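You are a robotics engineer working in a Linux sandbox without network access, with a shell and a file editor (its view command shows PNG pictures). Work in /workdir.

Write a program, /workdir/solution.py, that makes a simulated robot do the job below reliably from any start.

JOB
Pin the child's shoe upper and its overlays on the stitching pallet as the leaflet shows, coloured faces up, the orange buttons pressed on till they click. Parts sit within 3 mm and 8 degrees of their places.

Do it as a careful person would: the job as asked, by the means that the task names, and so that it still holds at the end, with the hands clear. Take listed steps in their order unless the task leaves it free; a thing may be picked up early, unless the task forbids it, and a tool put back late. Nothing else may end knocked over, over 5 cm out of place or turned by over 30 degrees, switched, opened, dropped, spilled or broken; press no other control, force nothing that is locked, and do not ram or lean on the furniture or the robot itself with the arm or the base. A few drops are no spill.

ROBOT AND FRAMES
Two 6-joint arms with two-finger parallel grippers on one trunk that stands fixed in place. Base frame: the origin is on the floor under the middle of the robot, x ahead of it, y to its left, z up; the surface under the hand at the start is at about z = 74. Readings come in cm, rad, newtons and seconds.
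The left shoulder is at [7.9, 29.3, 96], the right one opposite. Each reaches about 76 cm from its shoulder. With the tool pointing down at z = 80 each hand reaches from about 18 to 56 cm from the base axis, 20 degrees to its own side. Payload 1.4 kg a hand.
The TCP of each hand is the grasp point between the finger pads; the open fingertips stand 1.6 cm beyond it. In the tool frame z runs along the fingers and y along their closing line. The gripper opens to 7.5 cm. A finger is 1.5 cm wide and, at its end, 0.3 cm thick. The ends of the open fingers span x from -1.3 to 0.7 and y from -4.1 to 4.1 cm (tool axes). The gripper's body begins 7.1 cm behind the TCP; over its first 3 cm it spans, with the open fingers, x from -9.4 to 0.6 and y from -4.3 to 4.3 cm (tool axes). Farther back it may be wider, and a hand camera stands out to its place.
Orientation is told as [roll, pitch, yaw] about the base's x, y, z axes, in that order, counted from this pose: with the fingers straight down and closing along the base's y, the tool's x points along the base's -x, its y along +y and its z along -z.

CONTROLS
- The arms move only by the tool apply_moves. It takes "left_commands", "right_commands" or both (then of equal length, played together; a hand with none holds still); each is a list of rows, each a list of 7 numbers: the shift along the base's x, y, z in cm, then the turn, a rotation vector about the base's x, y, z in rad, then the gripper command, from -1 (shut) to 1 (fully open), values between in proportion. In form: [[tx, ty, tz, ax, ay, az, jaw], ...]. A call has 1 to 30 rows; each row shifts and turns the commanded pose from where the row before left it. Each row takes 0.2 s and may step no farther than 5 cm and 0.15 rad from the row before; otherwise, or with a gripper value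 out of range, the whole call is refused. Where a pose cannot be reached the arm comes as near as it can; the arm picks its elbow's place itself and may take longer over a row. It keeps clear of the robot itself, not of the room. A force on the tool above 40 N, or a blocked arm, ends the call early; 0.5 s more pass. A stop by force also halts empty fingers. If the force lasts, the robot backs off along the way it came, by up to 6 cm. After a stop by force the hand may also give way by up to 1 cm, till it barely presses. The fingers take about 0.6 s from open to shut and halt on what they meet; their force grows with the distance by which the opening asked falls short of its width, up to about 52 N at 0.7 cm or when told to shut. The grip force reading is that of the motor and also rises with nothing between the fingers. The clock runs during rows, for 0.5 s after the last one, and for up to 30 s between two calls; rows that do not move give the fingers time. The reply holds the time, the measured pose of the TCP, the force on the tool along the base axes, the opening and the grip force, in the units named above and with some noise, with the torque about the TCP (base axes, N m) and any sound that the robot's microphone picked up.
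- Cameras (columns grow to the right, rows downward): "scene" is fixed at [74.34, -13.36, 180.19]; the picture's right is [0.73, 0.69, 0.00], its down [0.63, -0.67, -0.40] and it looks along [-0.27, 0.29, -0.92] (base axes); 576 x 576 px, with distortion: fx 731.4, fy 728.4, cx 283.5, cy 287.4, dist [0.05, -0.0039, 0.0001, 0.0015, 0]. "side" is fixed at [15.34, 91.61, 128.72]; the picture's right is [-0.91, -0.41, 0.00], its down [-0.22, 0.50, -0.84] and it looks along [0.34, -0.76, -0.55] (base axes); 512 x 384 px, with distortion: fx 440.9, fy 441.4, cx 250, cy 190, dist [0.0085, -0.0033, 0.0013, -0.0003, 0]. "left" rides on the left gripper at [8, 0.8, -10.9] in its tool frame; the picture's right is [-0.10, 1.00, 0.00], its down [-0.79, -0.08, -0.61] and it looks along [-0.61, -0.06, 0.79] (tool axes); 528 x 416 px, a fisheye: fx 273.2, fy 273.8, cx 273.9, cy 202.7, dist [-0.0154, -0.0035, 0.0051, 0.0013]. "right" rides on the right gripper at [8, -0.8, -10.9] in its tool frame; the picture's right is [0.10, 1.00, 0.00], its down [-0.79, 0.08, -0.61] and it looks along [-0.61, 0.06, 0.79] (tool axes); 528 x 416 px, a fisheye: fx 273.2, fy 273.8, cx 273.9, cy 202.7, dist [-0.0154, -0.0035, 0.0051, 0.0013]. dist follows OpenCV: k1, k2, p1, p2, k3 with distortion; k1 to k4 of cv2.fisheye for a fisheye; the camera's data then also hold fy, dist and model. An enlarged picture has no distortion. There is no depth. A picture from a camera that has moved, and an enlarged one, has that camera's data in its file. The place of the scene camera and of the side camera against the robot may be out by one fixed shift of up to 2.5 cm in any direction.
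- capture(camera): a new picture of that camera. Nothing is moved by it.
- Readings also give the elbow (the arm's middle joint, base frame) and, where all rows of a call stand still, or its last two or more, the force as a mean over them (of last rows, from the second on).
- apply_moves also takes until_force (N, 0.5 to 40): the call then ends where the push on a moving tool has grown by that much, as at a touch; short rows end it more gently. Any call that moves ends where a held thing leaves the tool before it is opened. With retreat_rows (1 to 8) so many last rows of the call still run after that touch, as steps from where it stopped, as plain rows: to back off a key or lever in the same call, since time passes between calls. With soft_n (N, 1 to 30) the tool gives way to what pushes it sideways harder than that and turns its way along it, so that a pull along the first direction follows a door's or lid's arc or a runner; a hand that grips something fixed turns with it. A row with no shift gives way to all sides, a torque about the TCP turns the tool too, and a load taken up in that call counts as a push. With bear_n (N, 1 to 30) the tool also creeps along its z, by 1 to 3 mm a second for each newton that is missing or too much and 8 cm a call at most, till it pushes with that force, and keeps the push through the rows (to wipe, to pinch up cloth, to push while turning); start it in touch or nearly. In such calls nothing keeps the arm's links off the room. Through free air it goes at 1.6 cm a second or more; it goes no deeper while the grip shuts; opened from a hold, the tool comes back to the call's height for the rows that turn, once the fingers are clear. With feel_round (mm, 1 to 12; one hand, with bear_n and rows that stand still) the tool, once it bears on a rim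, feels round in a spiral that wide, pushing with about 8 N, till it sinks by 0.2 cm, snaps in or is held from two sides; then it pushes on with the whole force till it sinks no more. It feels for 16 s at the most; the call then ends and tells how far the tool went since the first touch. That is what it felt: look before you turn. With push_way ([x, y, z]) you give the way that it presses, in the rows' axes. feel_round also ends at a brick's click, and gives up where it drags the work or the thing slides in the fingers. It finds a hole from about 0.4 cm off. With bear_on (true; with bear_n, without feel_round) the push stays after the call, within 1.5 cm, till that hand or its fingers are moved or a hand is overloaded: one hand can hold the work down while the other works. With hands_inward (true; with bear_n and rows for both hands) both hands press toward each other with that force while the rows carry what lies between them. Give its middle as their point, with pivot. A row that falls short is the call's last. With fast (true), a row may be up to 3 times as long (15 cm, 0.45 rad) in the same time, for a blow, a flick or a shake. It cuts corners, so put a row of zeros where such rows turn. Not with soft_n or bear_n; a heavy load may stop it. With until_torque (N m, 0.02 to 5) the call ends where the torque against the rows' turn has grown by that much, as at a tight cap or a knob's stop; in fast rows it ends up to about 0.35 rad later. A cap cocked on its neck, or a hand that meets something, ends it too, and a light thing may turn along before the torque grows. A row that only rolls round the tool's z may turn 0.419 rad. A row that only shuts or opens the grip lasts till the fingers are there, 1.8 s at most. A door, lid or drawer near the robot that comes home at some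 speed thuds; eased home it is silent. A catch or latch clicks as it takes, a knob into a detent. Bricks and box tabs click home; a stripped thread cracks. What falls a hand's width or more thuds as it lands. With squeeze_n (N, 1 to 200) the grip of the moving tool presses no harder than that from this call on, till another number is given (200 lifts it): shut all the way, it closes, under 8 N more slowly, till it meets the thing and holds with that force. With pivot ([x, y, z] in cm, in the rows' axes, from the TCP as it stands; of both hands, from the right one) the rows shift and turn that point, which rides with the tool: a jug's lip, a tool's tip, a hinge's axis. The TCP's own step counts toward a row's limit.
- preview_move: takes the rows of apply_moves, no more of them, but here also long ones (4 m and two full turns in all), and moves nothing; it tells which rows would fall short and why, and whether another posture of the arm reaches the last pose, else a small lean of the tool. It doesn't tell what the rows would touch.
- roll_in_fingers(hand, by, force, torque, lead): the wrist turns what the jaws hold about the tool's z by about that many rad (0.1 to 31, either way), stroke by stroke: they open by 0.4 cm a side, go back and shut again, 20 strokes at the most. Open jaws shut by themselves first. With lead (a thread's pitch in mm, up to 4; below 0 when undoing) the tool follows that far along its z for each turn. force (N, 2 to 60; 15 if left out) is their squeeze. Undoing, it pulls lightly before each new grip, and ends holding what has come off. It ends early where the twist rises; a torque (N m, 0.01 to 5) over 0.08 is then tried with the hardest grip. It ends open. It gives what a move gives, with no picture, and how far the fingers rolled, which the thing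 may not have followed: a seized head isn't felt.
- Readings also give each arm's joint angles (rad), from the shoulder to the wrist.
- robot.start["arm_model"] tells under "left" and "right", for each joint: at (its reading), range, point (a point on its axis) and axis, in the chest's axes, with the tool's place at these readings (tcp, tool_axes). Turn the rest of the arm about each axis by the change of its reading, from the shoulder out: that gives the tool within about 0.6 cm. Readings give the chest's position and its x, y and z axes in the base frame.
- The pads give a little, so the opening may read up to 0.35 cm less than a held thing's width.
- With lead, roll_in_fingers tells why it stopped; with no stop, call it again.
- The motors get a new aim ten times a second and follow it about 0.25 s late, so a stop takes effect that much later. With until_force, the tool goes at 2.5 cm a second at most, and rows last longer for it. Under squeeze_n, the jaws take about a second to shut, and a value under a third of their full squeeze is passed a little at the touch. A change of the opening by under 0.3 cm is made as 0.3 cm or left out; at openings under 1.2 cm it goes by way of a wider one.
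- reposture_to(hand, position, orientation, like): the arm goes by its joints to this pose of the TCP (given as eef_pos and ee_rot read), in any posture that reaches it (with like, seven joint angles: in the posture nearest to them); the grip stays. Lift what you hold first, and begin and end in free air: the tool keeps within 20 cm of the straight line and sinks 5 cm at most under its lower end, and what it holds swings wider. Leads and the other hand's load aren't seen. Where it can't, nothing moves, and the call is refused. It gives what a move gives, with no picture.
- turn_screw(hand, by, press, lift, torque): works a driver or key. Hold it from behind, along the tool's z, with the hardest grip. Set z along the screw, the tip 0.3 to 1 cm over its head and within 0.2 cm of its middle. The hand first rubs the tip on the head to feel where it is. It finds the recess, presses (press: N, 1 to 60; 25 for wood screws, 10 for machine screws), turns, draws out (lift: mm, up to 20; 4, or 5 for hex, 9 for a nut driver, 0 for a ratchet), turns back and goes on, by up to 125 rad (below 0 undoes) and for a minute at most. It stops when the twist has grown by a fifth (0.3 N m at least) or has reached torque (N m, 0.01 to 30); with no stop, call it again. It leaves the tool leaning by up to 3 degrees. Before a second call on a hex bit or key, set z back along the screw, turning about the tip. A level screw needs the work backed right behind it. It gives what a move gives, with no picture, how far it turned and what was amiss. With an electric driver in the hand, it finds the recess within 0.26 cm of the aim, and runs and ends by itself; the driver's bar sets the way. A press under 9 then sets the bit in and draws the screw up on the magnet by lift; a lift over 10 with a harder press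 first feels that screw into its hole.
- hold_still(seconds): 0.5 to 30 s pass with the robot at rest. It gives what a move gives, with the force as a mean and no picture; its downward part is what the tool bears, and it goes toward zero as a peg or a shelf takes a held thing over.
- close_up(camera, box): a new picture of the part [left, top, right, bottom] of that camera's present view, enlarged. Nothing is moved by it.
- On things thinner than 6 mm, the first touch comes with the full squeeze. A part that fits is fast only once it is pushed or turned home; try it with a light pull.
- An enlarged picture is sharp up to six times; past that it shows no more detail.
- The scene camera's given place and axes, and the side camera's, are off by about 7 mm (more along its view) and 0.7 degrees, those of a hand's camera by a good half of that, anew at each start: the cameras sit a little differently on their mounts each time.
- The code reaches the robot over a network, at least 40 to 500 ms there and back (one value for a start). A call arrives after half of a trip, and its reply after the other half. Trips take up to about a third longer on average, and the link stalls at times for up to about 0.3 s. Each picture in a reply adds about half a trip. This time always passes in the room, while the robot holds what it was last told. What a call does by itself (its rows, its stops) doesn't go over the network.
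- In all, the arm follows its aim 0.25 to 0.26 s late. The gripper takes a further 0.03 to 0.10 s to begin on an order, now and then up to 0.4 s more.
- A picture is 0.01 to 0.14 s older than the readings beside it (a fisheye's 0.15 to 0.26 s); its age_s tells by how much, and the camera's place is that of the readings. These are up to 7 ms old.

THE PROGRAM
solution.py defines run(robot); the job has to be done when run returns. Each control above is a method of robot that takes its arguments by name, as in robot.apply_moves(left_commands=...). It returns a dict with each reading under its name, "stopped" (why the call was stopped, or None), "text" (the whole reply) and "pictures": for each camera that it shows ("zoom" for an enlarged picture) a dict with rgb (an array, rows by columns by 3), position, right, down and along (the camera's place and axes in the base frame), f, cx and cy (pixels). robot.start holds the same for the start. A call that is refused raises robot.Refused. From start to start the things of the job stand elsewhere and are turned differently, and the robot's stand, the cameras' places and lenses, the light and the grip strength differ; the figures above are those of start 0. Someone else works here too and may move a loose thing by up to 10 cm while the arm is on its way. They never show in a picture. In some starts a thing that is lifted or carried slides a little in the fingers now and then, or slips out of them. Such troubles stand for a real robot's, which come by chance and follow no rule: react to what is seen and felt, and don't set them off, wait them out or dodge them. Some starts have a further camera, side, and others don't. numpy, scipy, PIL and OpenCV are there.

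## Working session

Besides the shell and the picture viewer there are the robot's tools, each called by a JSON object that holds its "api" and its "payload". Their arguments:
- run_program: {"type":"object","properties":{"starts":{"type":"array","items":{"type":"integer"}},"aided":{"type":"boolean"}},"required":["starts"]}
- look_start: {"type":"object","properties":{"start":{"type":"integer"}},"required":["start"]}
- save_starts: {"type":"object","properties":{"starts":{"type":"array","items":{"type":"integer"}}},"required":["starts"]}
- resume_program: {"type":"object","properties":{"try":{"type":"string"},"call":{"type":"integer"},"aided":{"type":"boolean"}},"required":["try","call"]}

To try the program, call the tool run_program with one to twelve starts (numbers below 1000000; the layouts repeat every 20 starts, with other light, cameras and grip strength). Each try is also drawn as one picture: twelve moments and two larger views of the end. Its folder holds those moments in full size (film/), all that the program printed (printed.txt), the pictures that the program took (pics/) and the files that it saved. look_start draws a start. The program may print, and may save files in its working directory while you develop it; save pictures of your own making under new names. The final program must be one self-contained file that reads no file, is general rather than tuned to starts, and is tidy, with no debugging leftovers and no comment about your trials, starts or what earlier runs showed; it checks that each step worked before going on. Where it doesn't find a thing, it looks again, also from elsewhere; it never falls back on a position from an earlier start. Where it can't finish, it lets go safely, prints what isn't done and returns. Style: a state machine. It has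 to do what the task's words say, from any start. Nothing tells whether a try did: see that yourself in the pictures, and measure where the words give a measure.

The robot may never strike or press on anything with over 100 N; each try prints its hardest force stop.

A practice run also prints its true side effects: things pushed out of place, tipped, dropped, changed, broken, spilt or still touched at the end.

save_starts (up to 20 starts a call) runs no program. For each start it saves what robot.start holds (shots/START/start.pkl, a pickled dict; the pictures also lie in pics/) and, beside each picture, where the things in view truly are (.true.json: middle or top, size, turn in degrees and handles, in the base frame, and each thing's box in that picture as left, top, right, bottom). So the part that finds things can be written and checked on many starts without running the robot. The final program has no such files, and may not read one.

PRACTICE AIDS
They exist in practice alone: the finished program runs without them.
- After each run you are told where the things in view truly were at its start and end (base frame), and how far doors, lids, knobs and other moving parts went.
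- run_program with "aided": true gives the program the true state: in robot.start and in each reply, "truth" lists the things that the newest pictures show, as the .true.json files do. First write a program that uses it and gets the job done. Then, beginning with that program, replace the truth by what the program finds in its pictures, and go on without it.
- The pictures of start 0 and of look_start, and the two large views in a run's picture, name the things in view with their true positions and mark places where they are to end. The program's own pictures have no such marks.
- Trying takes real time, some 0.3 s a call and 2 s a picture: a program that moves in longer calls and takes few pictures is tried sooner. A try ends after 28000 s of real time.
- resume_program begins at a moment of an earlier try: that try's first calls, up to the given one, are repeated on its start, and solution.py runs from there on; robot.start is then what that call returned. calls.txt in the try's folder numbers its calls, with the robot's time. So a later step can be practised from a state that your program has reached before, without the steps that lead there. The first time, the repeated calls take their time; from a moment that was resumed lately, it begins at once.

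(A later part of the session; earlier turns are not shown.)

{"api": "run_program", "payload": {"starts": [280,281,282,283,285,287,290,291,293,294,296,297]}}

```text
start 280: the program ran to its end; ended at 854 s after 443 calls; force stops 0; side effects: none; picture: runs/030_start280/film.png
truly, at the start (base frame, cm): stitching pallet middle [46.1, 23.2, 75.2], turned -90.0 degrees; mesh vamp middle [49.4, 48.4, 75.9], turned -96.0 degrees; toe cap middle [58.6, -0.8, 75.7], turned -91.0 degrees; eyestay middle [45.3, -0.6, 75.7], turned -1.0 degrees; side panel middle [51.1, 3.7, 75.7], turned 89.0 degrees; eyestay middle [40.3, -0.5, 75.7], turned -1.0 degrees; side panel middle [50.9, -5.1, 75.7], turned -91.0 degrees; clamp button middle [36.3, 49.6, 74.6], turned 86.0 degrees; clamp button middle [33.6, 0.9, 74.6], turned -170.0 degrees; clamp button middle [32.4, 6.6, 74.6], turned -66.0 degrees; thumb screw middle [38.0, -41.8, 77.3], turned -90.0 degrees; last thimble middle [38.0, -36.2, 77.3], turned -90.0 degrees; parts block middle [38.0, -39.0, 76.1], turned -90.0 degrees; last forepart middle [45.5, -59.2, 76.2], turned -86.0 degrees; last stand middle [52.5, -39.0, 75.7], turned -180.0 degrees; cleat middle [37.5, 68.4, 75.7], turned -90.0 degrees
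truly, at the end (base frame, cm): stitching pallet middle [46.1, 23.2, 75.2], turned -90.0 degrees; mesh vamp middle [46.6, 23.1, 75.2], turned -90.0 degrees; toe cap middle [40.4, 23.3, 75.5], turned -90.0 degrees; eyestay middle [49.5, 26.0, 75.5], turned 86.0 degrees; side panel middle [51.1, 3.7, 75.7], turned 89.0 degrees; eyestay middle [40.6, -0.3, 75.7], turned 179.0 degrees; side panel middle [51.0, -5.1, 75.7], turned -91.0 degrees; clamp button middle [36.3, 49.6, 74.6], turned 86.0 degrees; clamp button middle [33.6, 0.9, 74.6], turned -170.0 degrees; clamp button middle [32.4, 6.6, 74.6], turned -66.0 degrees; cleat middle [37.5, 68.4, 75.7], turned -90.0 degrees; thumb screw middle [38.0, -41.8, 77.3], turned -90.0 degrees; short stud middle [37.5, 73.6, 75.8], turned -90.0 degrees; parts block middle [38.0, -39.0, 76.1], turned -90.0 degrees; short stud middle [42.5, 68.4, 75.8], turned -90.0 degrees; last thimble middle [38.0, -36.2, 77.3], turned -90.0 degrees
Not done: the eyestay is not pinned.
Not done: the side panel is not pinned.
Not done: the side panel is not pinned.
Not done: the button is not pinned.
Not done: the button is not pinned.
Not done: the button is not pinned.

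start 281: the program ran to its end; ended at 1264 s after 633 calls; force stops 0; side effects: none; picture: runs/030_start281/film.png
truly, at the start (base frame, cm): stitching pallet middle [53.6, 6.2, 75.2], turned -88.0 degrees; mesh vamp middle [49.8, 34.5, 75.9], turned -80.0 degrees; toe cap middle [60.5, -16.9, 75.7], turned -92.0 degrees; eyestay middle [47.3, -16.4, 75.7], turned -2.0 degrees; side panel middle [53.2, -12.2, 75.7], turned 88.0 degrees; eyestay middle [42.3, -16.2, 75.7], turned -2.0 degrees; side panel middle [52.9, -21.0, 75.7], turned -92.0 degrees; clamp button middle [38.1, 1.6, 74.6], turned 103.0 degrees; clamp button middle [37.8, -4.7, 74.6], turned -99.0 degrees; clamp button middle [35.9, 27.5, 74.6], turned 147.0 degrees; last heel middle [45.5, -34.0, 77.0], turned -98.0 degrees; overlay board middle [51.8, -16.5, 74.8], turned -92.0 degrees; instep block middle [59.3, -34.1, 75.3], turned -84.0 degrees; last thimble middle [43.0, -51.2, 77.3], turned -90.0 degrees; parts block middle [43.0, -54.0, 76.1], turned -90.0 degrees; thumb screw middle [43.0, -56.8, 77.3], turned -90.0 degrees
truly, at the end (base frame, cm): stitching pallet middle [53.6, 6.2, 75.2], turned -88.0 degrees; mesh vamp middle [54.1, 6.2, 75.2], turned -88.0 degrees; toe cap middle [47.9, 6.1, 75.5], turned -88.0 degrees; eyestay middle [57.0, 3.6, 75.5], turned -84.0 degrees; side panel middle [58.3, 12.9, 75.5], turned 100.0 degrees; eyestay middle [56.9, 9.1, 75.5], turned 87.0 degrees; side panel middle [58.6, -0.1, 75.5], turned -96.0 degrees; clamp button middle [58.5, -1.3, 76.3], turned 149.0 degrees; clamp button middle [58.0, 14.0, 76.3], turned -116.0 degrees; clamp button middle [46.4, 6.0, 76.3], turned 13.0 degrees; cleat middle [42.5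, 53.4, 75.7], turned -90.0 degrees; short stud middle [42.5, 58.6, 75.8], turned -90.0 degrees; thumb screw middle [43.0, -56.8, 77.3], turned -90.0 degrees; last thimble middle [43.0, -51.2, 77.3], turned -90.0 degrees; parts block middle [43.0, -54.0, 76.1], turned -90.0 degrees; short stud middle [47.5, 53.4, 75.8], turned -90.0 degrees

start 282: the program ran to its end; ended at 1353 s after 834 calls; force stops 0; side effects: none; picture: runs/030_start282/film.png
truly, at the start (base frame, cm): stitching pallet middle [46.5, 16.4, 75.2], turned -84.0 degrees; mesh vamp middle [51.5, 44.7, 75.9], turned -87.0 degrees; toe cap middle [61.8, -8.1, 75.7], turned -88.0 degrees; eyestay middle [48.5, -8.5, 75.7], turned 2.0 degrees; side panel middle [54.1, -3.9, 75.7], turned 92.0 degrees; eyestay middle [43.5, -8.6, 75.7], turned 2.0 degrees; side panel middle [54.4, -12.7, 75.7], turned -88.0 degrees; clamp button middle [44.4, 32.1, 74.6], turned 106.0 degrees; clamp button middle [33.3, 34.7, 74.6], turned -54.0 degrees; clamp button middle [34.9, -0.9, 74.6], turned 133.0 degrees; thumb screw middle [38.0, -46.8, 77.3], turned -90.0 degrees; last thimble middle [38.0, -41.2, 77.3], turned -90.0 degrees; parts block middle [38.0, -44.0, 76.1], turned -90.0 degrees; last heel middle [40.5, -24.0, 77.0], turned -98.0 degrees; last stand middle [52.5, -44.0, 75.7], turned -180.0 degrees; vamp rest middle [51.0, 44.6, 74.8], turned -87.0 degrees
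truly, at the end (base frame, cm): stitching pallet middle [46.6, 16.4, 75.2], turned -84.0 degrees; mesh vamp middle [47.0, 16.5, 75.2], turned -84.0 degrees; toe cap middle [40.8, 15.9, 75.5], turned -85.0 degrees; eyestay middle [50.1, 14.0, 75.5], turned 100.0 degrees; side panel middle [50.6, 23.5, 75.5], turned 104.0 degrees; eyestay middle [49.5, 19.6, 75.5], turned 91.0 degrees; side panel middle [52.1, 10.5, 75.5], turned -93.0 degrees; clamp button middle [39.4, 15.7, 76.3], turned 39.0 degrees; clamp button middle [50.4, 24.5, 76.3], turned 145.0 degrees; clamp button middle [51.9, 9.3, 76.3], turned 151.0 degrees; thumb screw middle [38.0, -46.8, 77.3], turned -90.0 degrees; cleat middle [37.5, 63.4, 75.7], turned -90.0 degrees; parts block middle [38.0, -44.0, 76.1], turned -90.0 degrees; last thimble middle [38.0, -41.2, 77.3], turned -90.0 degrees; short stud middle [42.5, 63.4, 75.8], turned -90.0 degrees; last forepart middle [45.5, -64.3, 76.2], turned -86.0 degrees

start 283: the program ran to its end; ended at 1048 s after 686 calls; force stops 0; side effects: none; picture: runs/030_start283/film.png
truly, at the start (base frame, cm): stitching pallet middle [52.4, 15.6, 75.2], turned -88.0 degrees; mesh vamp middle [56.6, 44.1, 75.9], turned -105.0 degrees; toe cap middle [60.4, -7.7, 75.7], turned -89.0 degrees; eyestay middle [47.1, -7.8, 75.7], turned 1.0 degrees; side panel middle [52.8, -3.4, 75.7], turned 91.0 degrees; eyestay middle [42.1, -7.9, 75.7], turned 1.0 degrees; side panel middle [52.9, -12.2, 75.7], turned -89.0 degrees; clamp button middle [41.4, 41.8, 74.6], turned 87.0 degrees; clamp button middle [58.1, 31.3, 74.6], turned -86.0 degrees; clamp button middle [34.6, 7.2, 74.6], turned -7.0 degrees; thumb screw middle [43.0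, -46.8, 77.3], turned -90.0 degrees; last thimble middle [43.0, -41.2, 77.3], turned -90.0 degrees; parts block middle [43.0, -44.0, 76.1], turned -90.0 degrees; last heel middle [45.5, -24.0, 77.0], turned -98.0 degrees; overlay board middle [51.6, -7.8, 74.8], turned -89.0 degrees; last stand middle [57.5, -44.0, 75.7], turned -180.0 degrees
truly, at the end (base frame, cm): stitching pallet middle [52.4, 15.6, 75.2], turned -88.0 degrees; mesh vamp middle [52.9, 15.7, 75.2], turned -88.0 degrees; toe cap middle [46.7, 15.4, 75.5], turned -88.0 degrees; eyestay middle [55.6, 18.6, 75.5], turned 88.0 degrees; side panel middle [56.9, 22.4, 75.5], turned 100.0 degrees; eyestay middle [55.8, 13.0, 75.5], turned 96.0 degrees; side panel middle [57.5, 9.3, 75.5], turned -96.0 degrees; clamp button middle [56.7, 23.4, 76.3], turned 44.0 degrees; clamp button middle [57.3, 8.2, 76.3], turned -159.0 degrees; clamp button middle [45.2, 15.3, 76.3], turned -19.0 degrees; thumb screw middle [43.0, -46.8, 77.3], turned -90.0 degrees; cleat middle [42.5, 63.4, 75.7], turned -90.0 degrees; parts block middle [43.0, -44.0, 76.1], turned -90.0 degrees; last thimble middle [43.0, -41.2, 77.3], turned -90.0 degrees; short stud middle [47.5, 63.4, 75.8], turned -90.0 degrees

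start 285: the program ran to its end; ended at 972 s after 537 calls; force stops 0; side effects: none; picture: runs/030_start285/film.png
truly, at the start (base frame, cm): stitching pallet middle [41.2, 22.9, 75.2], turned -89.0 degrees; mesh vamp middle [44.5, 47.8, 75.9], turned -95.0 degrees; toe cap middle [57.1, -2.8, 75.7], turned -85.0 degrees; eyestay middle [43.9, -4.0, 75.7], turned 5.0 degrees; side panel middle [49.2, 0.9, 75.7], turned 95.0 degrees; eyestay middle [39.0, -4.5, 75.7], turned 5.0 degrees; side panel middle [50.0, -7.9, 75.7], turned -85.0 degrees; clamp button middle [29.1, 45.8, 74.6], turned -125.0 degrees; clamp button middle [24.5, 40.6, 74.6], turned -105.0 degrees; clamp button middle [29.7, -7.1, 74.6], turned -78.0 degrees; thumb screw middle [33.0, -41.8, 77.3], turned -90.0 degrees; last thimble middle [33.0, -36.2, 77.3], turned -90.0 degrees; parts block middle [33.0, -39.0, 76.1], turned -90.0 degrees; last stand middle [47.5, -39.0, 75.7], turned -180.0 degrees; last heel middle [35.5, -19.0, 77.0], turned -98.0 degrees; last forepart middle [40.5, -59.2, 76.2], turned -86.0 degrees
truly, at the end (base frame, cm): stitching pallet middle [41.2, 22.9, 75.2], turned -89.0 degrees; mesh vamp middle [41.8, 23.0, 75.2], turned -89.0 degrees; toe cap middle [35.5, 22.9, 75.5], turned -89.0 degrees; eyestay middle [44.5, 25.9, 75.5], turned 87.0 degrees; side panel middle [46.0, 29.6, 75.5], turned 99.0 degrees; eyestay middle [44.6, 20.2, 75.5], turned 95.0 degrees; side panel middle [46.2, 16.5, 75.5], turned -97.0 degrees; clamp button middle [46.0, 15.4, 76.3], turned 70.0 degrees; clamp button middle [34.0, 22.8, 76.3], turned -119.0 degrees; clamp button middle [45.7, 30.7, 76.3], turned -63.0 degrees; thumb screw middle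 [33.0, -41.8, 77.3], turned -90.0 degrees; parts block middle [33.0, -39.0, 76.1], turned -90.0 degrees; last thimble middle [33.0, -36.2, 77.3], turned -90.0 degrees; short stud middle [37.5, 68.4, 75.8], turned -90.0 degrees; last forepart middle [40.5, -59.2, 76.2], turned -86.0 degrees; cleat middle [42.5, 68.4, 75.7], turned -90.0 degrees

start 287: the program ran to its end; ended at 1131 s after 617 calls; force stops 0; side effects: none; picture: runs/030_start287/film.png
truly, at the start (base frame, cm): stitching pallet middle [49.7, 1.8, 75.2], turned -97.0 degrees; mesh vamp middle [47.0, 30.4, 75.9], turned -64.0 degrees; toe cap middle [59.3, -22.6, 75.7], turned -86.0 degrees; eyestay middle [46.1, -23.5, 75.7], turned 4.0 degrees; side panel middle [51.5, -18.8, 75.7], turned 94.0 degrees; eyestay middle [41.2, -23.9, 75.7], turned 4.0 degrees; side panel middle [52.1, -27.5, 75.7], turned -86.0 degrees; clamp button middle [30.0, -12.2, 74.6], turned 10.0 degrees; clamp button middle [31.7, 4.3, 74.6], turned 150.0 degrees; clamp button middle [33.4, -17.6, 74.6], turned -129.0 degrees; last heel middle [40.5, -39.0, 77.0], turned -98.0 degrees; overlay board middle [50.6, -23.2, 74.8], turned -86.0 degrees; instep block middle [54.3, -39.1, 75.3], turned -84.0 degrees; vamp rest middle [46.6, 30.2, 74.8], turned -64.0 degrees; last thimble middle [38.0, -56.2, 77.3], turned -90.0 degrees; parts block middle [38.0, -59.0, 76.1], turned -90.0 degrees
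truly, at the end (base frame, cm): stitching pallet middle [49.7, 1.8, 75.2], turned -97.0 degrees; mesh vamp middle [50.3, 1.8, 75.2], turned -97.0 degrees; toe cap middle [44.0, 2.5, 75.5], turned -96.0 degrees; eyestay middle [53.4, 4.2, 75.5], turned -101.0 degrees; side panel middle [55.2, 7.7, 75.5], turned 89.0 degrees; eyestay middle [52.6, -1.3, 75.5], turned -93.0 degrees; side panel middle [53.7, -5.2, 75.5], turned -105.0 degrees; clamp button middle [55.2, 8.8, 76.3], turned 18.0 degrees; clamp button middle [42.6, 2.6, 76.3], turned 127.0 degrees; clamp button middle [53.4, -6.3, 76.3], turned -63.0 degrees; last thimble middle [38.0, -56.2, 77.3], turned -90.0 degrees; thumb screw middle [38.0, -61.8, 77.3], turned -90.0 degrees; short stud middle [37.5, 53.6, 75.8], turned -90.0 degrees; cleat middle [37.5, 48.4, 75.7], turned -90.0 degrees; parts block middle [38.0, -59.0, 76.1], turned -90.0 degrees; cleat middle [42.5, 53.6, 75.7], turned -90.0 degrees

start 290: the program ran to its end; ended at 792 s after 349 calls; force stops 0; side effects: none; picture: runs/030_start290/film.png
truly, at the start (base frame, cm): stitching pallet middle [45.8, 11.0, 75.2], turned -91.0 degrees; mesh vamp middle [47.3, 40.5, 75.9], turned -95.0 degrees; toe cap middle [61.6, -11.4, 75.7], turned -84.0 degrees; eyestay middle [48.4, -12.7, 75.7], turned 6.0 degrees; side panel middle [53.6, -7.8, 75.7], turned 96.0 degrees; eyestay middle [43.4, -13.2, 75.7], turned 6.0 degrees; side panel middle [54.5, -16.5, 75.7], turned -84.0 degrees; clamp button middle [35.3, 26.5, 74.6], turned 23.0 degrees; clamp button middle [33.1, 36.7, 74.6], turned -45.0 degrees; clamp button middle [32.7, -16.0, 74.6], turned -56.0 degrees; last heel middle [40.5, -29.0, 77.0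], turned -98.0 degrees; overlay board middle [52.9, -12.3, 74.8], turned -84.0 degrees; instep block middle [54.3, -29.1, 75.3], turned -84.0 degrees; last thimble middle [38.0, -46.2, 77.3], turned -90.0 degrees; vamp rest middle [46.8, 40.6, 74.8], turned -95.0 degrees; parts block middle [38.0, -49.0, 76.1], turned -90.0 degrees
truly, at the end (base frame, cm): stitching pallet middle [45.8, 11.0, 75.2], turned -91.0 degrees; mesh vamp middle [46.3, 11.0, 75.2], turned -90.0 degrees; toe cap middle [58.7, -11.8, 77.4], turned -95.0 degrees; eyestay middle [47.3, -10.7, 75.7], turned -5.0 degrees; side panel middle [53.3, -6.7, 75.7], turned 85.0 degrees; eyestay middle [42.3, -10.3, 75.7], turned -5.0 degrees; side panel middle [52.6, -15.5, 75.7], turned -95.0 degrees; clamp button middle [35.3, 26.5, 74.6], turned 23.0 degrees; clamp button middle [33.1, 36.7, 74.6], turned -45.0 degrees; clamp button middle [32.7, -16.0, 74.6], turned -56.0 degrees; thumb screw middle [38.0, -51.8, 77.3], turned -90.0 degrees; cleat middle [37.5, 58.4, 75.7], turned -90.0 degrees; short stud middle [37.5, 63.6, 75.8], turned -90.0 degrees; last thimble middle [38.0, -46.2, 77.3], turned -90.0 degrees; parts block middle [38.0, -49.0, 76.1], turned -90.0 degrees; short stud middle [42.5, 58.4, 75.8], turned -90.0 degrees
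Not done: the toe cap is not pinned.
Not done: the eyestay is not pinned.
Not done: the eyestay is not pinned.
Not done: the side panel is not pinned.
Not done: the side panel is not pinned.
Not done: the button is not pinned.
Not done: the button is not pinned.
Not done: the button is not pinned.

start 291: the program ran to its end; ended at 1279 s after 724 calls; force stops 0; side effects: none; picture: runs/030_start291/film.png
truly, at the start (base frame, cm): stitching pallet middle [58.6, 22.7, 75.2], turned 179.0 degrees; mesh vamp middle [54.5, 47.9, 75.9], turned -88.0 degrees; toe cap middle [57.3, -2.3, 75.7], turned -90.0 degrees; eyestay middle [44.1, -2.4, 75.7], turned 0.0 degrees; side panel middle [49.8, 2.1, 75.7], turned 90.0 degrees; eyestay middle [39.1, -2.4, 75.7], turned 0.0 degrees; side panel middle [49.8, -6.7, 75.7], turned -90.0 degrees; clamp button middle [39.3, 38.7, 74.6], turned 0.0 degrees; clamp button middle [40.6, 22.4, 74.6], turned 178.0 degrees; clamp button middle [38.0, 11.0, 74.6], turned -11.0 degrees; thumb screw middle [43.0, -41.8, 77.3], turned -90.0 degrees; last thimble middle [43.0, -36.2, 77.3], turned -90.0 degrees; parts block middle [43.0, -39.0, 76.1], turned -90.0 degrees; last heel middle [45.5, -19.0, 77.0], turned -98.0 degrees; last forepart middle [50.5, -59.2, 76.2], turned -86.0 degrees; overlay board middle [48.6, -2.3, 74.8], turned -90.0 degrees
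truly, at the end (base frame, cm): stitching pallet middle [58.6, 22.7, 75.2], turned 179.0 degrees; mesh vamp middle [58.6, 22.2, 75.2], turned 179.0 degrees; toe cap middle [58.7, 28.5, 75.5], turned 179.0 degrees; eyestay middle [55.8, 19.4, 75.5], turned 3.0 degrees; side panel middle [52.1, 18.1, 75.5], turned 171.0 degrees; eyestay middle [61.4, 19.4, 75.5], turned -6.0 degrees; side panel middle [65.1, 17.9, 75.5], turned 7.0 degrees; clamp button middle [50.9, 18.2, 76.3], turned -34.0 degrees; clamp button middle [58.8, 29.9, 76.3], turned -107.0 degrees; clamp button middle [66.2, 17.9, 76.3], turned 63.0 degrees; thumb screw middle [43.0, -41.8, 77.3], turned -90.0 degrees; cleat middle [42.5, 68.4, 75.7], turned -90.0 degrees; parts block middle [43.0, -39.0, 76.1], turned -90.0 degrees; last thimble middle [43.0, -36.2, 77.3], turned -90.0 degrees; short stud middle [42.5, 73.6, 75.8], turned -90.0 degrees; short stud middle [47.5, 68.4, 75.8], turned -90.0 degrees

start 293: the program ran to its end; ended at 1450 s after 737 calls; force stops 0; side effects: none; picture: runs/030_start293/film.png
truly, at the start (base frame, cm): stitching pallet middle [52.3, 1.2, 75.2], turned -85.0 degrees; mesh vamp middle [54.9, 28.8, 75.9], turned -84.0 degrees; toe cap middle [63.5, -21.9, 75.7], turned -86.0 degrees; eyestay middle [50.3, -22.8, 75.7], turned 4.0 degrees; side panel middle [55.7, -18.0, 75.7], turned 94.0 degrees; eyestay middle [45.3, -23.1, 75.7], turned 4.0 degrees; side panel middle [56.3, -26.8, 75.7], turned -86.0 degrees; clamp button middle [35.4, 12.6, 74.6], turned 169.0 degrees; clamp button middle [35.3, 3.4, 74.6], turned -51.0 degrees; clamp button middle [38.4, 22.5, 74.6], turned -91.0 degrees; cleat middle [42.5, 48.4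, 75.7], turned -90.0 degrees; short stud middle [42.5, 53.6, 75.8], turned -90.0 degrees; short stud middle [47.5, 48.4, 75.8], turned -90.0 degrees; cleat middle [47.5, 53.6, 75.7], turned -90.0 degrees; cleat middle [52.5, 48.4, 75.7], turned -90.0 degrees; long stud middle [52.5, 53.6, 76.0], turned -90.0 degrees
truly, at the end (base frame, cm): stitching pallet middle [52.3, 1.2, 75.2], turned -85.0 degrees; mesh vamp middle [52.9, 1.3, 75.2], turned -85.0 degrees; toe cap middle [46.6, 0.8, 75.5], turned -84.0 degrees; eyestay middle [55.3, 4.4, 75.5], turned -89.0 degrees; side panel middle [56.6, 8.2, 75.5], turned 103.0 degrees; eyestay middle [55.8, -1.2, 75.5], turned -81.0 degrees; side panel middle [57.7, -4.8, 75.5], turned -93.0 degrees; clamp button middle [56.2, 9.3, 76.3], turned -142.0 degrees; clamp button middle [57.6, -5.9, 76.3], turned -30.0 degrees; clamp button middle [45.1, 0.6, 76.3], turned -43.0 degrees; thumb screw middle [43.0, -61.8, 77.3], turned -90.0 degrees; last thimble middle [43.0, -56.2, 77.3], turned -90.0 degrees; short stud middle [42.5, 53.6, 75.8], turned -90.0 degrees; parts block middle [43.0, -59.0, 76.1], turned -90.0 degrees; cleat middle [42.5, 48.4, 75.7], turned -90.0 degrees; cleat middle [47.5, 53.6, 75.7], turned -90.0 degrees

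start 294: the program ran to its end; ended at 946 s after 566 calls; force stops 0; side effects: none; picture: runs/030_start294/film.png
truly, at the start (base frame, cm): stitching pallet middle [48.3, 11.6, 75.2], turned -91.0 degrees; mesh vamp middle [47.9, 38.3, 75.9], turned -63.0 degrees; toe cap middle [53.6, -11.4, 75.7], turned -91.0 degrees; eyestay middle [40.4, -11.3, 75.7], turned -1.0 degrees; side panel middle [46.1, -7.0, 75.7], turned 89.0 degrees; eyestay middle [35.4, -11.2, 75.7], turned -1.0 degrees; side panel middle [46.0, -15.8, 75.7], turned -91.0 degrees; clamp button middle [32.5, 11.8, 74.6], turned 67.0 degrees; clamp button middle [26.0, 5.0, 74.6], turned 34.0 degrees; clamp button middle [26.7, 30.0, 74.6], turned 4.0 degrees; overlay board middle [44.9, -11.3, 74.8], turned -91.0 degrees; last heel middle [35.5, -29.0, 77.0], turned -98.0 degrees; vamp rest middle [47.5, 38.1, 74.8], turned -63.0 degrees; instep block middle [49.3, -29.1, 75.3], turned -84.0 degrees; leaflet middle [72.3, 13.1, 87.3], turned -91.0 degrees; last thimble middle [33.0, -46.2, 77.3], turned -90.0 degrees
truly, at the end (base frame, cm): stitching pallet middle [48.3, 11.6, 75.2], turned -91.0 degrees; mesh vamp middle [48.8, 11.6, 75.2], turned -91.0 degrees; toe cap middle [42.5, 11.6, 75.5], turned -91.0 degrees; eyestay middle [51.6, 8.8, 75.5], turned 93.0 degrees; side panel middle [53.3, 18.1, 75.5], turned 97.0 degrees; eyestay middle [51.7, 14.4, 75.5], turned 85.0 degrees; side panel middle [52.9, 4.8, 75.5], turned -97.0 degrees; clamp button middle [53.1, 19.1, 76.3], turned -39.0 degrees; clamp button middle [41.1, 11.7, 76.3], turned 48.0 degrees; clamp button middle [52.8, 3.8, 76.3], turned 38.0 degrees; thumb screw middle [33.0, -51.8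, 77.3], turned -90.0 degrees; cleat middle [32.5, 58.4, 75.7], turned -90.0 degrees; short stud middle [32.5, 63.6, 75.8], turned -90.0 degrees; last thimble middle [33.0, -46.2, 77.3], turned -90.0 degrees; parts block middle [33.0, -49.0, 76.1], turned -90.0 degrees; short stud middle [37.5, 58.4, 75.8], turned -90.0 degrees

start 296: the program ran to its end; ended at 1037 s after 683 calls; force stops 0; side effects: none; picture: runs/030_start296/film.png
truly, at the start (base frame, cm): stitching pallet middle [53.4, 11.3, 75.2], turned -92.0 degrees; mesh vamp middle [46.3, 39.2, 75.9], turned -74.0 degrees; toe cap middle [59.8, -12.1, 75.7], turned -85.0 degrees; eyestay middle [46.6, -13.3, 75.7], turned 5.0 degrees; side panel middle [51.9, -8.4, 75.7], turned 95.0 degrees; eyestay middle [41.6, -13.8, 75.7], turned 5.0 degrees; side panel middle [52.7, -17.2, 75.7], turned -85.0 degrees; clamp button middle [37.3, 19.1, 74.6], turned 85.0 degrees; clamp button middle [36.9, 9.6, 74.6], turned 173.0 degrees; clamp button middle [38.5, 23.5, 74.6], turned 11.0 degrees; last heel middle [45.5, -29.0, 77.0], turned -98.0 degrees; overlay board middle [51.1, -12.9, 74.8], turned -85.0 degrees; vamp rest middle [45.8, 39.1, 74.8], turned -74.0 degrees; instep block middle [59.3, -29.1, 75.3], turned -84.0 degrees; last thimble middle [43.0, -46.2, 77.3], turned -90.0 degrees; parts block middle [43.0, -49.0, 76.1], turned -90.0 degrees
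truly, at the end (base frame, cm): stitching pallet middle [53.4, 11.2, 75.2], turned -92.0 degrees; mesh vamp middle [54.0, 11.3, 75.2], turned -92.0 degrees; toe cap middle [47.7, 11.5, 75.5], turned -92.0 degrees; eyestay middle [56.7, 8.4, 75.5], turned 92.0 degrees; side panel middle [58.1, 4.5, 75.5], turned -101.0 degrees; eyestay middle [56.9, 14.0, 75.5], turned 84.0 degrees; side panel middle [58.6, 17.7, 75.5], turned 96.0 degrees; clamp button middle [46.3, 11.5, 76.3], turned 38.0 degrees; clamp button middle [58.4, 18.7, 76.3], turned -146.0 degrees; clamp button middle [57.8, 3.4, 76.3], turned 23.0 degrees; cleat middle [42.5, 58.4, 75.7], turned -90.0 degrees; thumb screw middle [43.0, -51.8, 77.3], turned -90.0 degrees; last thimble middle [43.0, -46.2, 77.3], turned -90.0 degrees; parts block middle [43.0, -49.0, 76.1], turned -90.0 degrees; short stud middle [47.5, 58.4, 75.8], turned -90.0 degrees; cleat middle [47.5, 63.6, 75.7], turned -90.0 degrees

start 297: the program ran to its end; ended at 1388 s after 854 calls; force stops 0; side effects: none; picture: runs/030_start297/film.png
truly, at the start (base frame, cm): stitching pallet middle [54.0, 7.0, 75.2], turned -90.0 degrees; mesh vamp middle [55.5, 35.6, 75.9], turned -83.0 degrees; toe cap middle [62.1, -15.2, 75.7], turned -83.0 degrees; eyestay middle [48.9, -16.7, 75.7], turned 7.0 degrees; side panel middle [54.1, -11.7, 75.7], turned 97.0 degrees; eyestay middle [44.0, -17.3, 75.7], turned 7.0 degrees; side panel middle [55.1, -20.4, 75.7], turned -83.0 degrees; clamp button middle [37.5, 10.9, 74.6], turned -39.0 degrees; clamp button middle [36.9, 22.6, 74.6], turned 85.0 degrees; clamp button middle [69.4, -1.8, 74.6], turned 66.0 degrees; last thimble middle [43.0, -51.2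, 77.3], turned -90.0 degrees; thumb screw middle [43.0, -56.8, 77.3], turned -90.0 degrees; parts block middle [43.0, -54.0, 76.1], turned -90.0 degrees; last heel middle [45.5, -34.0, 77.0], turned -98.0 degrees; vamp rest middle [55.0, 35.6, 74.8], turned -83.0 degrees; last stand middle [57.5, -54.0, 75.7], turned -180.0 degrees
truly, at the end (base frame, cm): stitching pallet middle [54.0, 7.0, 75.2], turned -90.0 degrees; mesh vamp middle [54.4, 7.0, 75.2], turned -90.0 degrees; toe cap middle [48.3, 7.1, 75.5], turned -90.0 degrees; eyestay middle [57.2, 9.8, 75.5], turned 86.0 degrees; side panel middle [58.9, 0.5, 75.5], turned -99.0 degrees; eyestay middle [57.2, 4.3, 75.5], turned 94.0 degrees; side panel middle [58.8, 13.6, 75.5], turned 97.0 degrees; clamp button middle [58.7, 14.6, 76.3], turned 7.0 degrees; clamp button middle [46.8, 7.0, 76.3], turned 98.0 degrees; clamp button middle [58.7, -0.6, 76.3], turned 61.0 degrees; thumb screw middle [43.0, -56.8, 77.3], turned -90.0 degrees; cleat middle [42.5, 53.4, 75.7], turned -90.0 degrees; short stud middle [42.5, 58.6, 75.8], turned -90.0 degrees; last thimble middle [43.0, -51.2, 77.3], turned -90.0 degrees; parts block middle [43.0, -54.0, 76.1], turned -90.0 degrees; short stud middle [47.5, 53.4, 75.8], turned -90.0 degrees
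```

View /workdir/runs/030_start280/film.png

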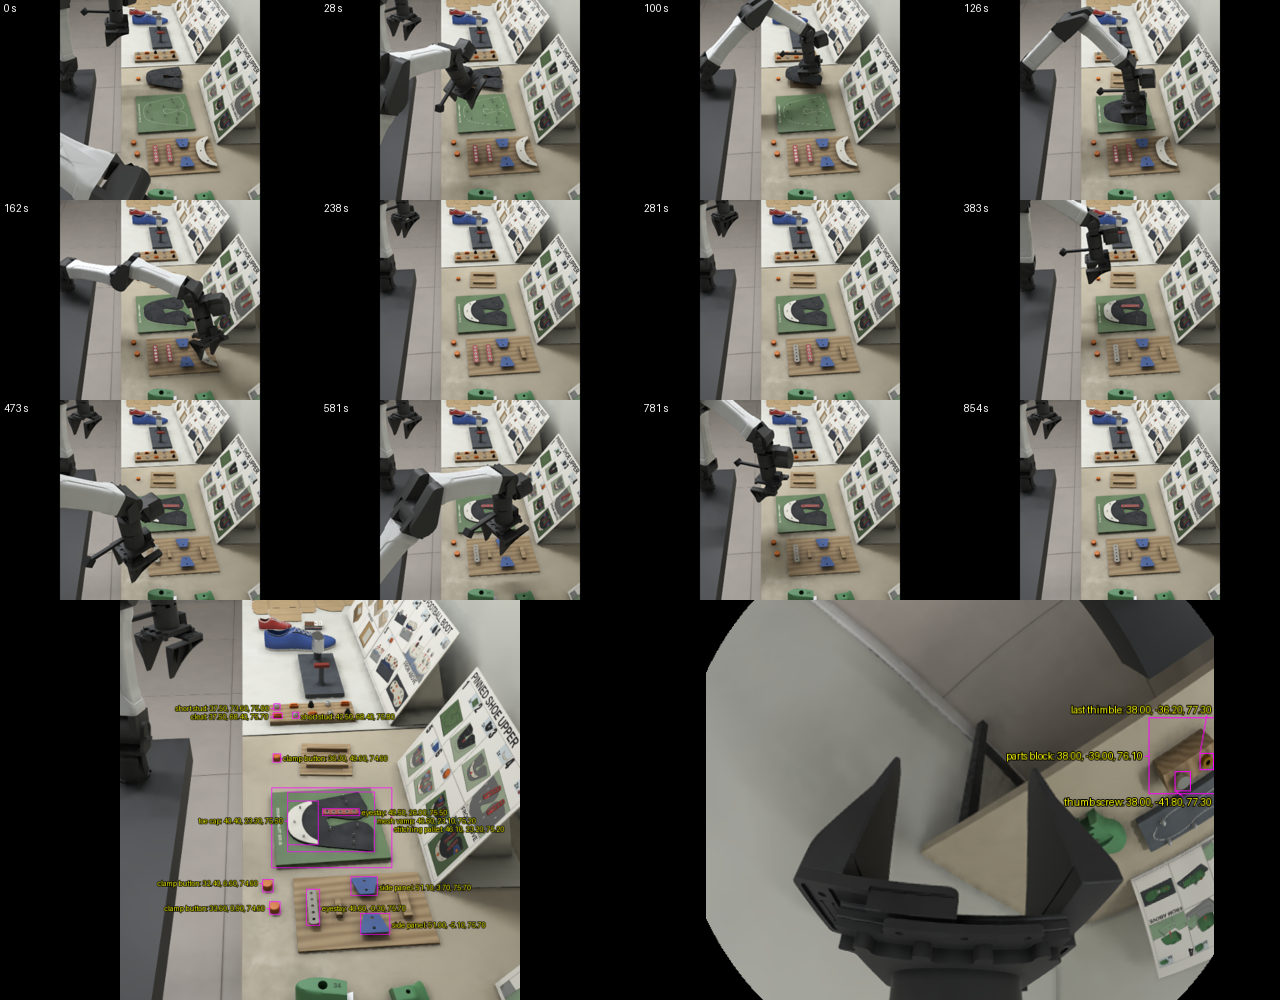

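View /workdir/runs/030_start290/film.png

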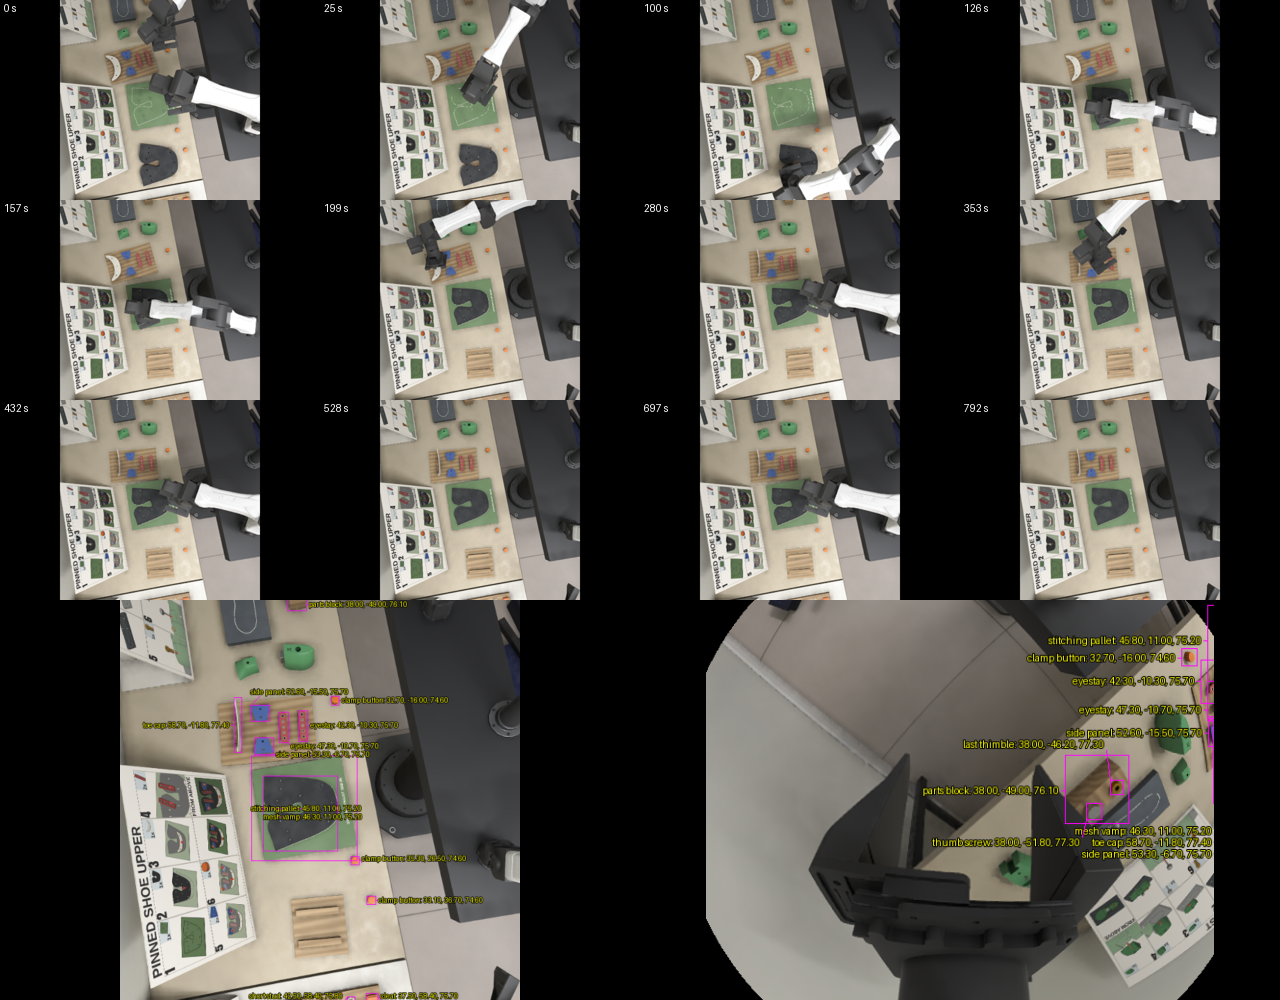

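```bash
cd /workdir; cat tools/tr.sh tools/pics2.py tools/res2.py; cat src/dev.py; ls runs/030_start280; head -c 1500 runs/030_start280/calls.txt; cat runs/030_start280/printed.txt runs/030_start290/printed.txt
```

```text
#!/bin/bash
# tr.sh RUN from to [grep]
awk -v a=$2 -v b=$3 '$1+0>=a && $1+0<=b && $2 ~ /^[0-9.]+$/ {$2=""; print}' /workdir/runs/$1/trace.txt | grep -E "${4:-.}" | sed 's/\[ /[/g; s/ \]/]/g' | cut -c1-170
# pics2.py COLS SCALE RUN:call,call ...
import sys,pickle,cv2
sys.path.insert(0,'/workdir/tools')
from mont import mont
ims=[]
for a in sys.argv[3:]:
    run,calls=a.split(':')
    st,log=pickle.load(open(f'/workdir/runs/{run}/rec.pkl','rb')); base=int(open(f'/workdir/runs/{run}/trace.txt').read().split()[0])
    for i in map(int,calls.split(',')):
        while not log[i-base-1][2].get('pictures'): i+=1
        im=cv2.imdecode(list(log[i-base-1][2]['pictures'].values())[0]['rgb'],1); im=im[:416] if im.shape[:2]==(416,528) else cv2.resize(im,(int(im.shape[1]*416/im.shape[0]),416))[:,:528]
        cv2.putText(im,run[-3:]+':'+str(i),(4,18),0,.6,(0,255,255),2); ims.append(im)
mont(ims,'/tmp/m.png',int(sys.argv[1]),float(sys.argv[2]))
# res2.py most until RUN:call ... : one build that resumes at any of these moments (picked by the hands' places)
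import sys,pickle,base64,os
items=[]
for a in sys.argv[3:]:
    run,n=a.split(':'); n=int(n)
    states=pickle.load(open(f'/workdir/runs/{run}/states.pkl','rb')); st,log=pickle.load(open(f'/workdir/runs/{run}/rec.pkl','rb'))
    n0,name,blob=[s for s in states if s[0]==n][-1]; base=states[0][0]
    r=next(log[k][2] for k in range(n-base-1,-1,-1) if 'left_eef_pos' in log[k][2])
    items.append((list(r['left_eef_pos'])+list(r['right_eef_pos']),n0,name,base64.b64encode(blob))); print(run,n0,name,log[n-base-1][0])
open('/tmp/res.py','w').write(f'''
FlatterHold=LevelHold
ITEMS={items!r}
DEV["most"]={sys.argv[1]}
DEV["until"]=lambda l: {sys.argv[2]!r} in l
_run,_load=run,load_job
def load_job(b,robot):
    j=_load(b,robot)
    vars(j).setdefault("bumps",[]); vars(j).setdefault("tilted_tries",0); j.rounds=0
    j.holds=holds_of(j.hands,j.kind); vars(j).setdefault("untouched",[p for p in j.places if apart(p,j.place)>3])
    return j
def run(robot):
    here=np.r_[robot.start["left_eef_pos"],robot.start["right_eef_pos"]]
    DEV["resume"]=min(ITEMS,key=lambda i:np.linalg.norm(here-i[0]))[1:]
    _run(robot)
''')
os.system('/workdir/tools/build.sh /tmp/res.py')


import pickle, time, traceback, io, zlib, base64
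np.set_printoptions(precision=2, suppress=True, linewidth=200)
DEV = {"log": [], "t": 0.0, "lines": [], "hook": None, "states": [], "job": None, "base": 0, "resume": None, "until": None}
KINDS = [PALLET, VAMP, TOE_CAP, EYESTAY, PANEL, BUTTON]
class _P(pickle.Pickler):
    def persistent_id(s, o):
        if isinstance(o, Kind): return KINDS.index(o)
        if isinstance(o, Recorder): return "robot"
    def reducer_override(s, o):
        if type(o) is View: return (_make, ('View',), dict(o.__dict__, rgb=None))
        if type(o) in (Job, Hand, Camera, Chain, Hold, LevelHold, TippingHold, BareTable): return (_make, (type(o).__name__,), o.__dict__)
        if o is _make: return (eval, ("__import__('builtins')._dev_make",))
        return NotImplemented
def _make(name): return object.__new__(globals()[name])
import builtins; builtins._dev_make = _make
def dump_job(job):
    j = copy.copy(job)
    f = io.BytesIO(); _P(f).dump(j); return zlib.compress(f.getvalue())
def load_job(b, robot):
    u = pickle.Unpickler(io.BytesIO(zlib.decompress(b))); u.persistent_load = lambda k: robot if k == "robot" else KINDS[k]
    j = u.load()
    for h in j.hands:
        if h.name + "_ee_rot" in robot.start: h.note(robot.start)
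    return j
class Done(BaseException): pass
def say(*a, fit=None):
    line = "%3d %5.1f " % (DEV["base"] + len(DEV["log"]), DEV["t"]) + " ".join(str(x) for x in a)
    DEV["lines"].append(line)
    if len(a) == 1 and DEV["job"] and hasattr(Job, str(a[0])):
        try: DEV["states"].append((DEV["base"] + len(DEV["log"]), a[0], dump_job(DEV["job"])))
        except Exception as e: DEV["lines"].append("nodump %r" % e)
    if DEV["hook"]: DEV["hook"](line, fit)
    if len(DEV["log"]) > DEV.get("most", 1300) and "Traceback" not in line: print("dev: call cap"); raise Done()
    if DEV["until"] and DEV["until"](line): raise Done()
class Recorder:
    def __init__(s, robot):
        s._r = robot; s.Refused = robot.Refused; s.start = robot.start
        DEV["start"] = s._pack(robot.start)
    def _pack(s, r):
        r = dict(r)
        r["pictures"] = {k: dict(p, rgb=cv2.imencode(".jpg", p["rgb"][..., ::-1], [cv2.IMWRITE_JPEG_QUALITY, 97, cv2.IMWRITE_JPEG_SAMPLING_FACTOR, cv2.IMWRITE_JPEG_SAMPLING_FACTOR_444])[1]) for k, p in r.get("pictures", {}).items()}
        return r
    def __getattr__(s, name):
        def call(**k):
            r = getattr(s._r, name)(**k)
            DEV["t"] = r.get("t", DEV["t"]); DEV["log"].append((name, k, s._pack(r)))
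            return r
        return call
def run(robot):
    try:
        rec = Recorder(robot)
        if DEV["resume"]:
            DEV["base"], state, blob = DEV["resume"]
            job = DEV["job"] = load_job(base64.b64decode(blob), rec)
            job.run(getattr(job, state))
        else:
            job = DEV["job"] = Job(rec)
            job.run(job.begin_part)
    except Done:
        pass
    except Exception:
        traceback.print_exc(); say(traceback.format_exc(), "")
    finally:
        pickle.dump((DEV["start"], DEV["log"]), open("rec.pkl", "wb"))
        pickle.dump(DEV["states"], open("states.pkl", "wb"))
        open("trace.txt", "w").write("\n".join(DEV["lines"]) + "\n")
calls.txt
film
film.png
pics
printed.txt
solution.py
1 3.5 s apply_moves
2 4.7 s hold_still
3 8.0 s apply_moves
4 9.2 s hold_still
5 9.4 s capture
6 10.1 s close_up
7 12.6 s close_up
8 21.6 s apply_moves
9 22.5 s apply_moves
10 23.7 s hold_still
11 24.9 s hold_still
12 25.0 s capture
13 27.7 s close_up
14 28.4 s capture
15 28.7 s close_up
16 51.6 s apply_moves
17 52.5 s apply_moves
18 53.7 s hold_still
19 58.6 s apply_moves
20 59.8 s hold_still
21 60.0 s capture
22 62.7 s close_up
23 63.2 s capture
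24 63.5 s close_up
25 84.0 s apply_moves
26 85.2 s hold_still
27 85.4 s capture
28 86.4 s close_up
29 88.7 s apply_moves
30 89.9 s hold_still
31 91.1 s hold_still
32 91.3 s capture
33 91.7 s close_up
34 93.8 s apply_moves
35 95.1 s hold_still
36 96.6 s apply_moves
37 96.8 s capture
38 97.2 s close_up
39 98.9 s apply_moves
40 100.1 s hold_still
41 100.3 s capture
42 100.7 s close_up
43 105.5 s apply_moves
44 106.7 s hold_still
45 107.9 s hold_still
46 108.1 s capture
47 108.4 s close_up
48 111.5 s apply_moves
49 112.7 s hold_still
50 112.9 s capture
51 113.3 s close_up
52 116.3 s apply_moves
53 117.5 s hold_still
54 117.7 s capture
55 118.1 s close_up
56 120.6 s apply_moves
57 121.8 s hold_still
58 123.0 s hold_still
59 123.2 s capture
60 123.5 s close_up
61 125.6 s apply_moves
62 127.3 s apply_moves
63 128.5 s hold_still
64 128.7 s capture
65 129.1 s close_up
66 135.3 s apply_moves
67 136.5 s hold_still
68 136.8 s capture
69 137.4 s close_up
70 141.2 s close_up
71 153.7 s apply_moves
72 155.1 s apply_moves
73 156.3 s hold_still
74 15Not done: the eyestay is not pinned.
Not done: the side panel is not pinned.
Not done: the side panel is not pinned.
Not done: the button is not pinned.
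Not done: the button is not pinned.
Not done: the button is not pinned.
Not done: the toe cap is not pinned.
Not done: the eyestay is not pinned.
Not done: the eyestay is not pinned.
Not done: the side panel is not pinned.
Not done: the side panel is not pinned.
Not done: the button is not pinned.
Not done: the button is not pinned.
Not done: the button is not pinned.
```

```bash
cd /workdir; ls runs/030_start280/pics | grep png | sed -n 40,110p | tr '\n' ' '; echo; sed -n 118,185p runs/030_start280/calls.txt | tr '\n' ';' | sed 's/apply_moves/mv/g; s/hold_still/hs/g'; echo; ls runs/030_start290/pics | grep png | sed -n 20,90p | tr '\n' ' '; echo;  sed -n 68,135p runs/030_start290/calls.txt | tr '\n' ';' | sed 's/apply_moves/mv/g; s/hold_still/hs/g'; cat tools/mont.py
```

```text
096_zoom.png 100_left.png 101_zoom.png 106_left.png 107_zoom.png 111_left.png 112_zoom.png 115_left.png 116_zoom.png 125_left.png 126_zoom.png 130_left.png 131_zoom.png 136_left.png 137_zoom.png 142_scene.png 143_zoom.png 144_zoom.png 145_zoom.png 149_left.png 150_zoom.png 154_left.png 155_zoom.png 158_left.png 159_zoom.png 171_scene.png 172_zoom.png 173_zoom.png 174_zoom.png 178_left.png 179_zoom.png 183_left.png 184_zoom.png 190_left.png 191_zoom.png 195_left.png 196_zoom.png 200_left.png 201_zoom.png 205_left.png 206_zoom.png 209_left.png 210_zoom.png 213_left.png 214_zoom.png 219_left.png 220_zoom.png 223_scene.png 224_zoom.png 225_zoom.png 226_zoom.png 230_left.png 234_left.png 235_zoom.png 238_left.png 239_zoom.png 240_zoom.png 244_left.png 245_zoom.png 246_zoom.png 247_zoom.png 248_zoom.png 252_left.png 256_left.png 257_zoom.png 258_zoom.png 259_zoom.png 260_zoom.png 266_right.png 267_zoom.png 268_zoom.png 
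118 235.8 s mv;119 237.0 s hs;120 238.2 s hs;121 238.4 s capture;122 239.1 s close_up;123 241.7 s close_up;124 242.3 s close_up;125 250.8 s mv;126 252.0 s hs;127 252.2 s capture;128 253.1 s close_up;129 255.8 s mv;130 257.0 s hs;131 258.1 s hs;132 258.3 s capture;133 258.7 s close_up;134 261.1 s mv;135 262.3 s hs;136 262.5 s capture;137 262.9 s close_up;138 264.9 s mv;139 266.1 s hs;140 268.0 s mv;141 269.1 s mv;142 270.8 s mv;143 272.0 s hs;144 278.5 s mv;145 279.7 s hs;146 280.9 s hs;147 281.1 s capture;148 281.7 s close_up;149 284.4 s close_up;150 285.0 s close_up;151 296.4 s mv;152 297.6 s hs;153 297.7 s capture;154 298.5 s close_up;155 301.0 s mv;156 302.2 s hs;157 303.4 s hs;158 303.6 s capture;159 304.0 s close_up;160 305.9 s mv;161 307.0 s hs;162 307.9 s mv;163 309.2 s hs;164 310.7 s mv;165 310.9 s capture;166 311.3 s close_up;167 313.2 s mv;168 314.3 s hs;169 314.5 s capture;170 315.0 s close_up;171 320.1 s mv;172 321.2 s hs;173 322.4 s hs;174 322.6 s capture;175 323.0 s close_up;176 328.4 s mv;177 329.7 s hs;178 329.9 s capture;179 330.3 s close_up;180 335.9 s mv;181 337.1 s hs;182 337.2 s capture;183 337.6 s close_up;184 342.5 s mv;185 343.7 s hs;
048_left.png 049_zoom.png 053_left.png 054_zoom.png 058_left.png 059_zoom.png 064_left.png 065_zoom.png 080_left.png 081_zoom.png 084_left.png 085_zoom.png 091_left.png 092_zoom.png 097_scene.png 098_zoom.png 099_zoom.png 103_right.png 104_zoom.png 108_right.png 109_zoom.png 114_right.png 115_zoom.png 128_scene.png 129_zoom.png 130_zoom.png 134_left.png 135_zoom.png 138_left.png 139_zoom.png 140_zoom.png 144_left.png 145_zoom.png 146_zoom.png 147_zoom.png 151_left.png 152_zoom.png 153_zoom.png 156_left.png 157_zoom.png 159_zoom.png 162_left.png 163_zoom.png 164_zoom.png 170_right.png 171_zoom.png 172_zoom.png 176_right.png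 177_zoom.png 180_right.png 181_zoom.png 182_zoom.png 183_zoom.png 187_right.png 188_zoom.png 193_right.png 196_right.png 199_scene.png 200_zoom.png 201_zoom.png 202_zoom.png 206_left.png 207_zoom.png 212_left.png 213_zoom.png 216_left.png 217_zoom.png 218_zoom.png 222_left.png 223_zoom.png 224_zoom.png 
68 154.0 s capture;69 154.5 s close_up;70 156.7 s mv;71 158.6 s mv;72 159.9 s hs;73 161.2 s hs;74 161.6 s capture;75 162.2 s close_up;76 168.9 s mv;77 170.3 s hs;78 171.6 s hs;79 172.0 s capture;80 172.9 s close_up;81 176.5 s close_up;82 189.2 s mv;83 190.5 s hs;84 190.8 s capture;85 192.3 s close_up;86 195.0 s mv;87 197.0 s hs;88 198.3 s hs;89 198.7 s capture;90 199.3 s close_up;91 204.7 s mv;92 206.0 s hs;93 207.3 s hs;94 207.7 s capture;95 208.4 s close_up;96 210.6 s mv;97 211.9 s hs;98 217.8 s mv;99 219.1 s mv;100 221.0 s mv;101 222.3 s hs;102 223.6 s hs;103 230.6 s mv;104 231.9 s hs;105 233.3 s hs;106 233.7 s capture;107 234.5 s close_up;108 238.5 s close_up;109 245.9 s mv;110 247.2 s hs;111 247.6 s capture;112 249.5 s close_up;113 254.8 s mv;114 256.2 s hs;115 256.6 s capture;116 258.5 s close_up;117 261.1 s close_up;118 266.5 s mv;119 267.8 s hs;120 268.1 s capture;121 269.6 s close_up;122 272.0 s close_up;123 274.5 s close_up;124 279.7 s mv;125 281.1 s hs;126 281.4 s capture;127 283.3 s close_up;128 286.3 s close_up;129 292.8 s mv;130 294.1 s hs;131 294.4 s capture;132 296.1 s close_up;133 298.3 s close_up;134 303.7 s mv;135 305.0 s hs;import sys,cv2,numpy as np
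def mont(files,out,cols=2,scale=1.0,label=True):
    ims=[cv2.imread(f) if isinstance(f,str) else f for f in files]
    ims=[cv2.resize(i,None,fx=scale,fy=scale,interpolation=cv2.INTER_CUBIC if scale>1 else cv2.INTER_AREA) for i in ims]
    h=max(i.shape[0] for i in ims);w=max(i.shape[1] for i in ims)
    rows=(len(ims)+cols-1)//cols
    M=np.zeros((rows*h,cols*w,3),np.uint8)
    for k,i in enumerate(ims):
        r,c=divmod(k,cols);M[r*h:r*h+i.shape[0],c*w:c*w+i.shape[1]]=i
        if label and isinstance(files[k],str): cv2.putText(M,'/'.join(files[k].split('/')[-3:]).replace('/pics','').replace('.png',''),(c*w+3,r*h+12),0,0.4,(0,255,255),1)
    cv2.imwrite(out,M)
if __name__=='__main__':
    mont(sys.argv[4:],sys.argv[1],int(sys.argv[2]),float(sys.argv[3]))
```

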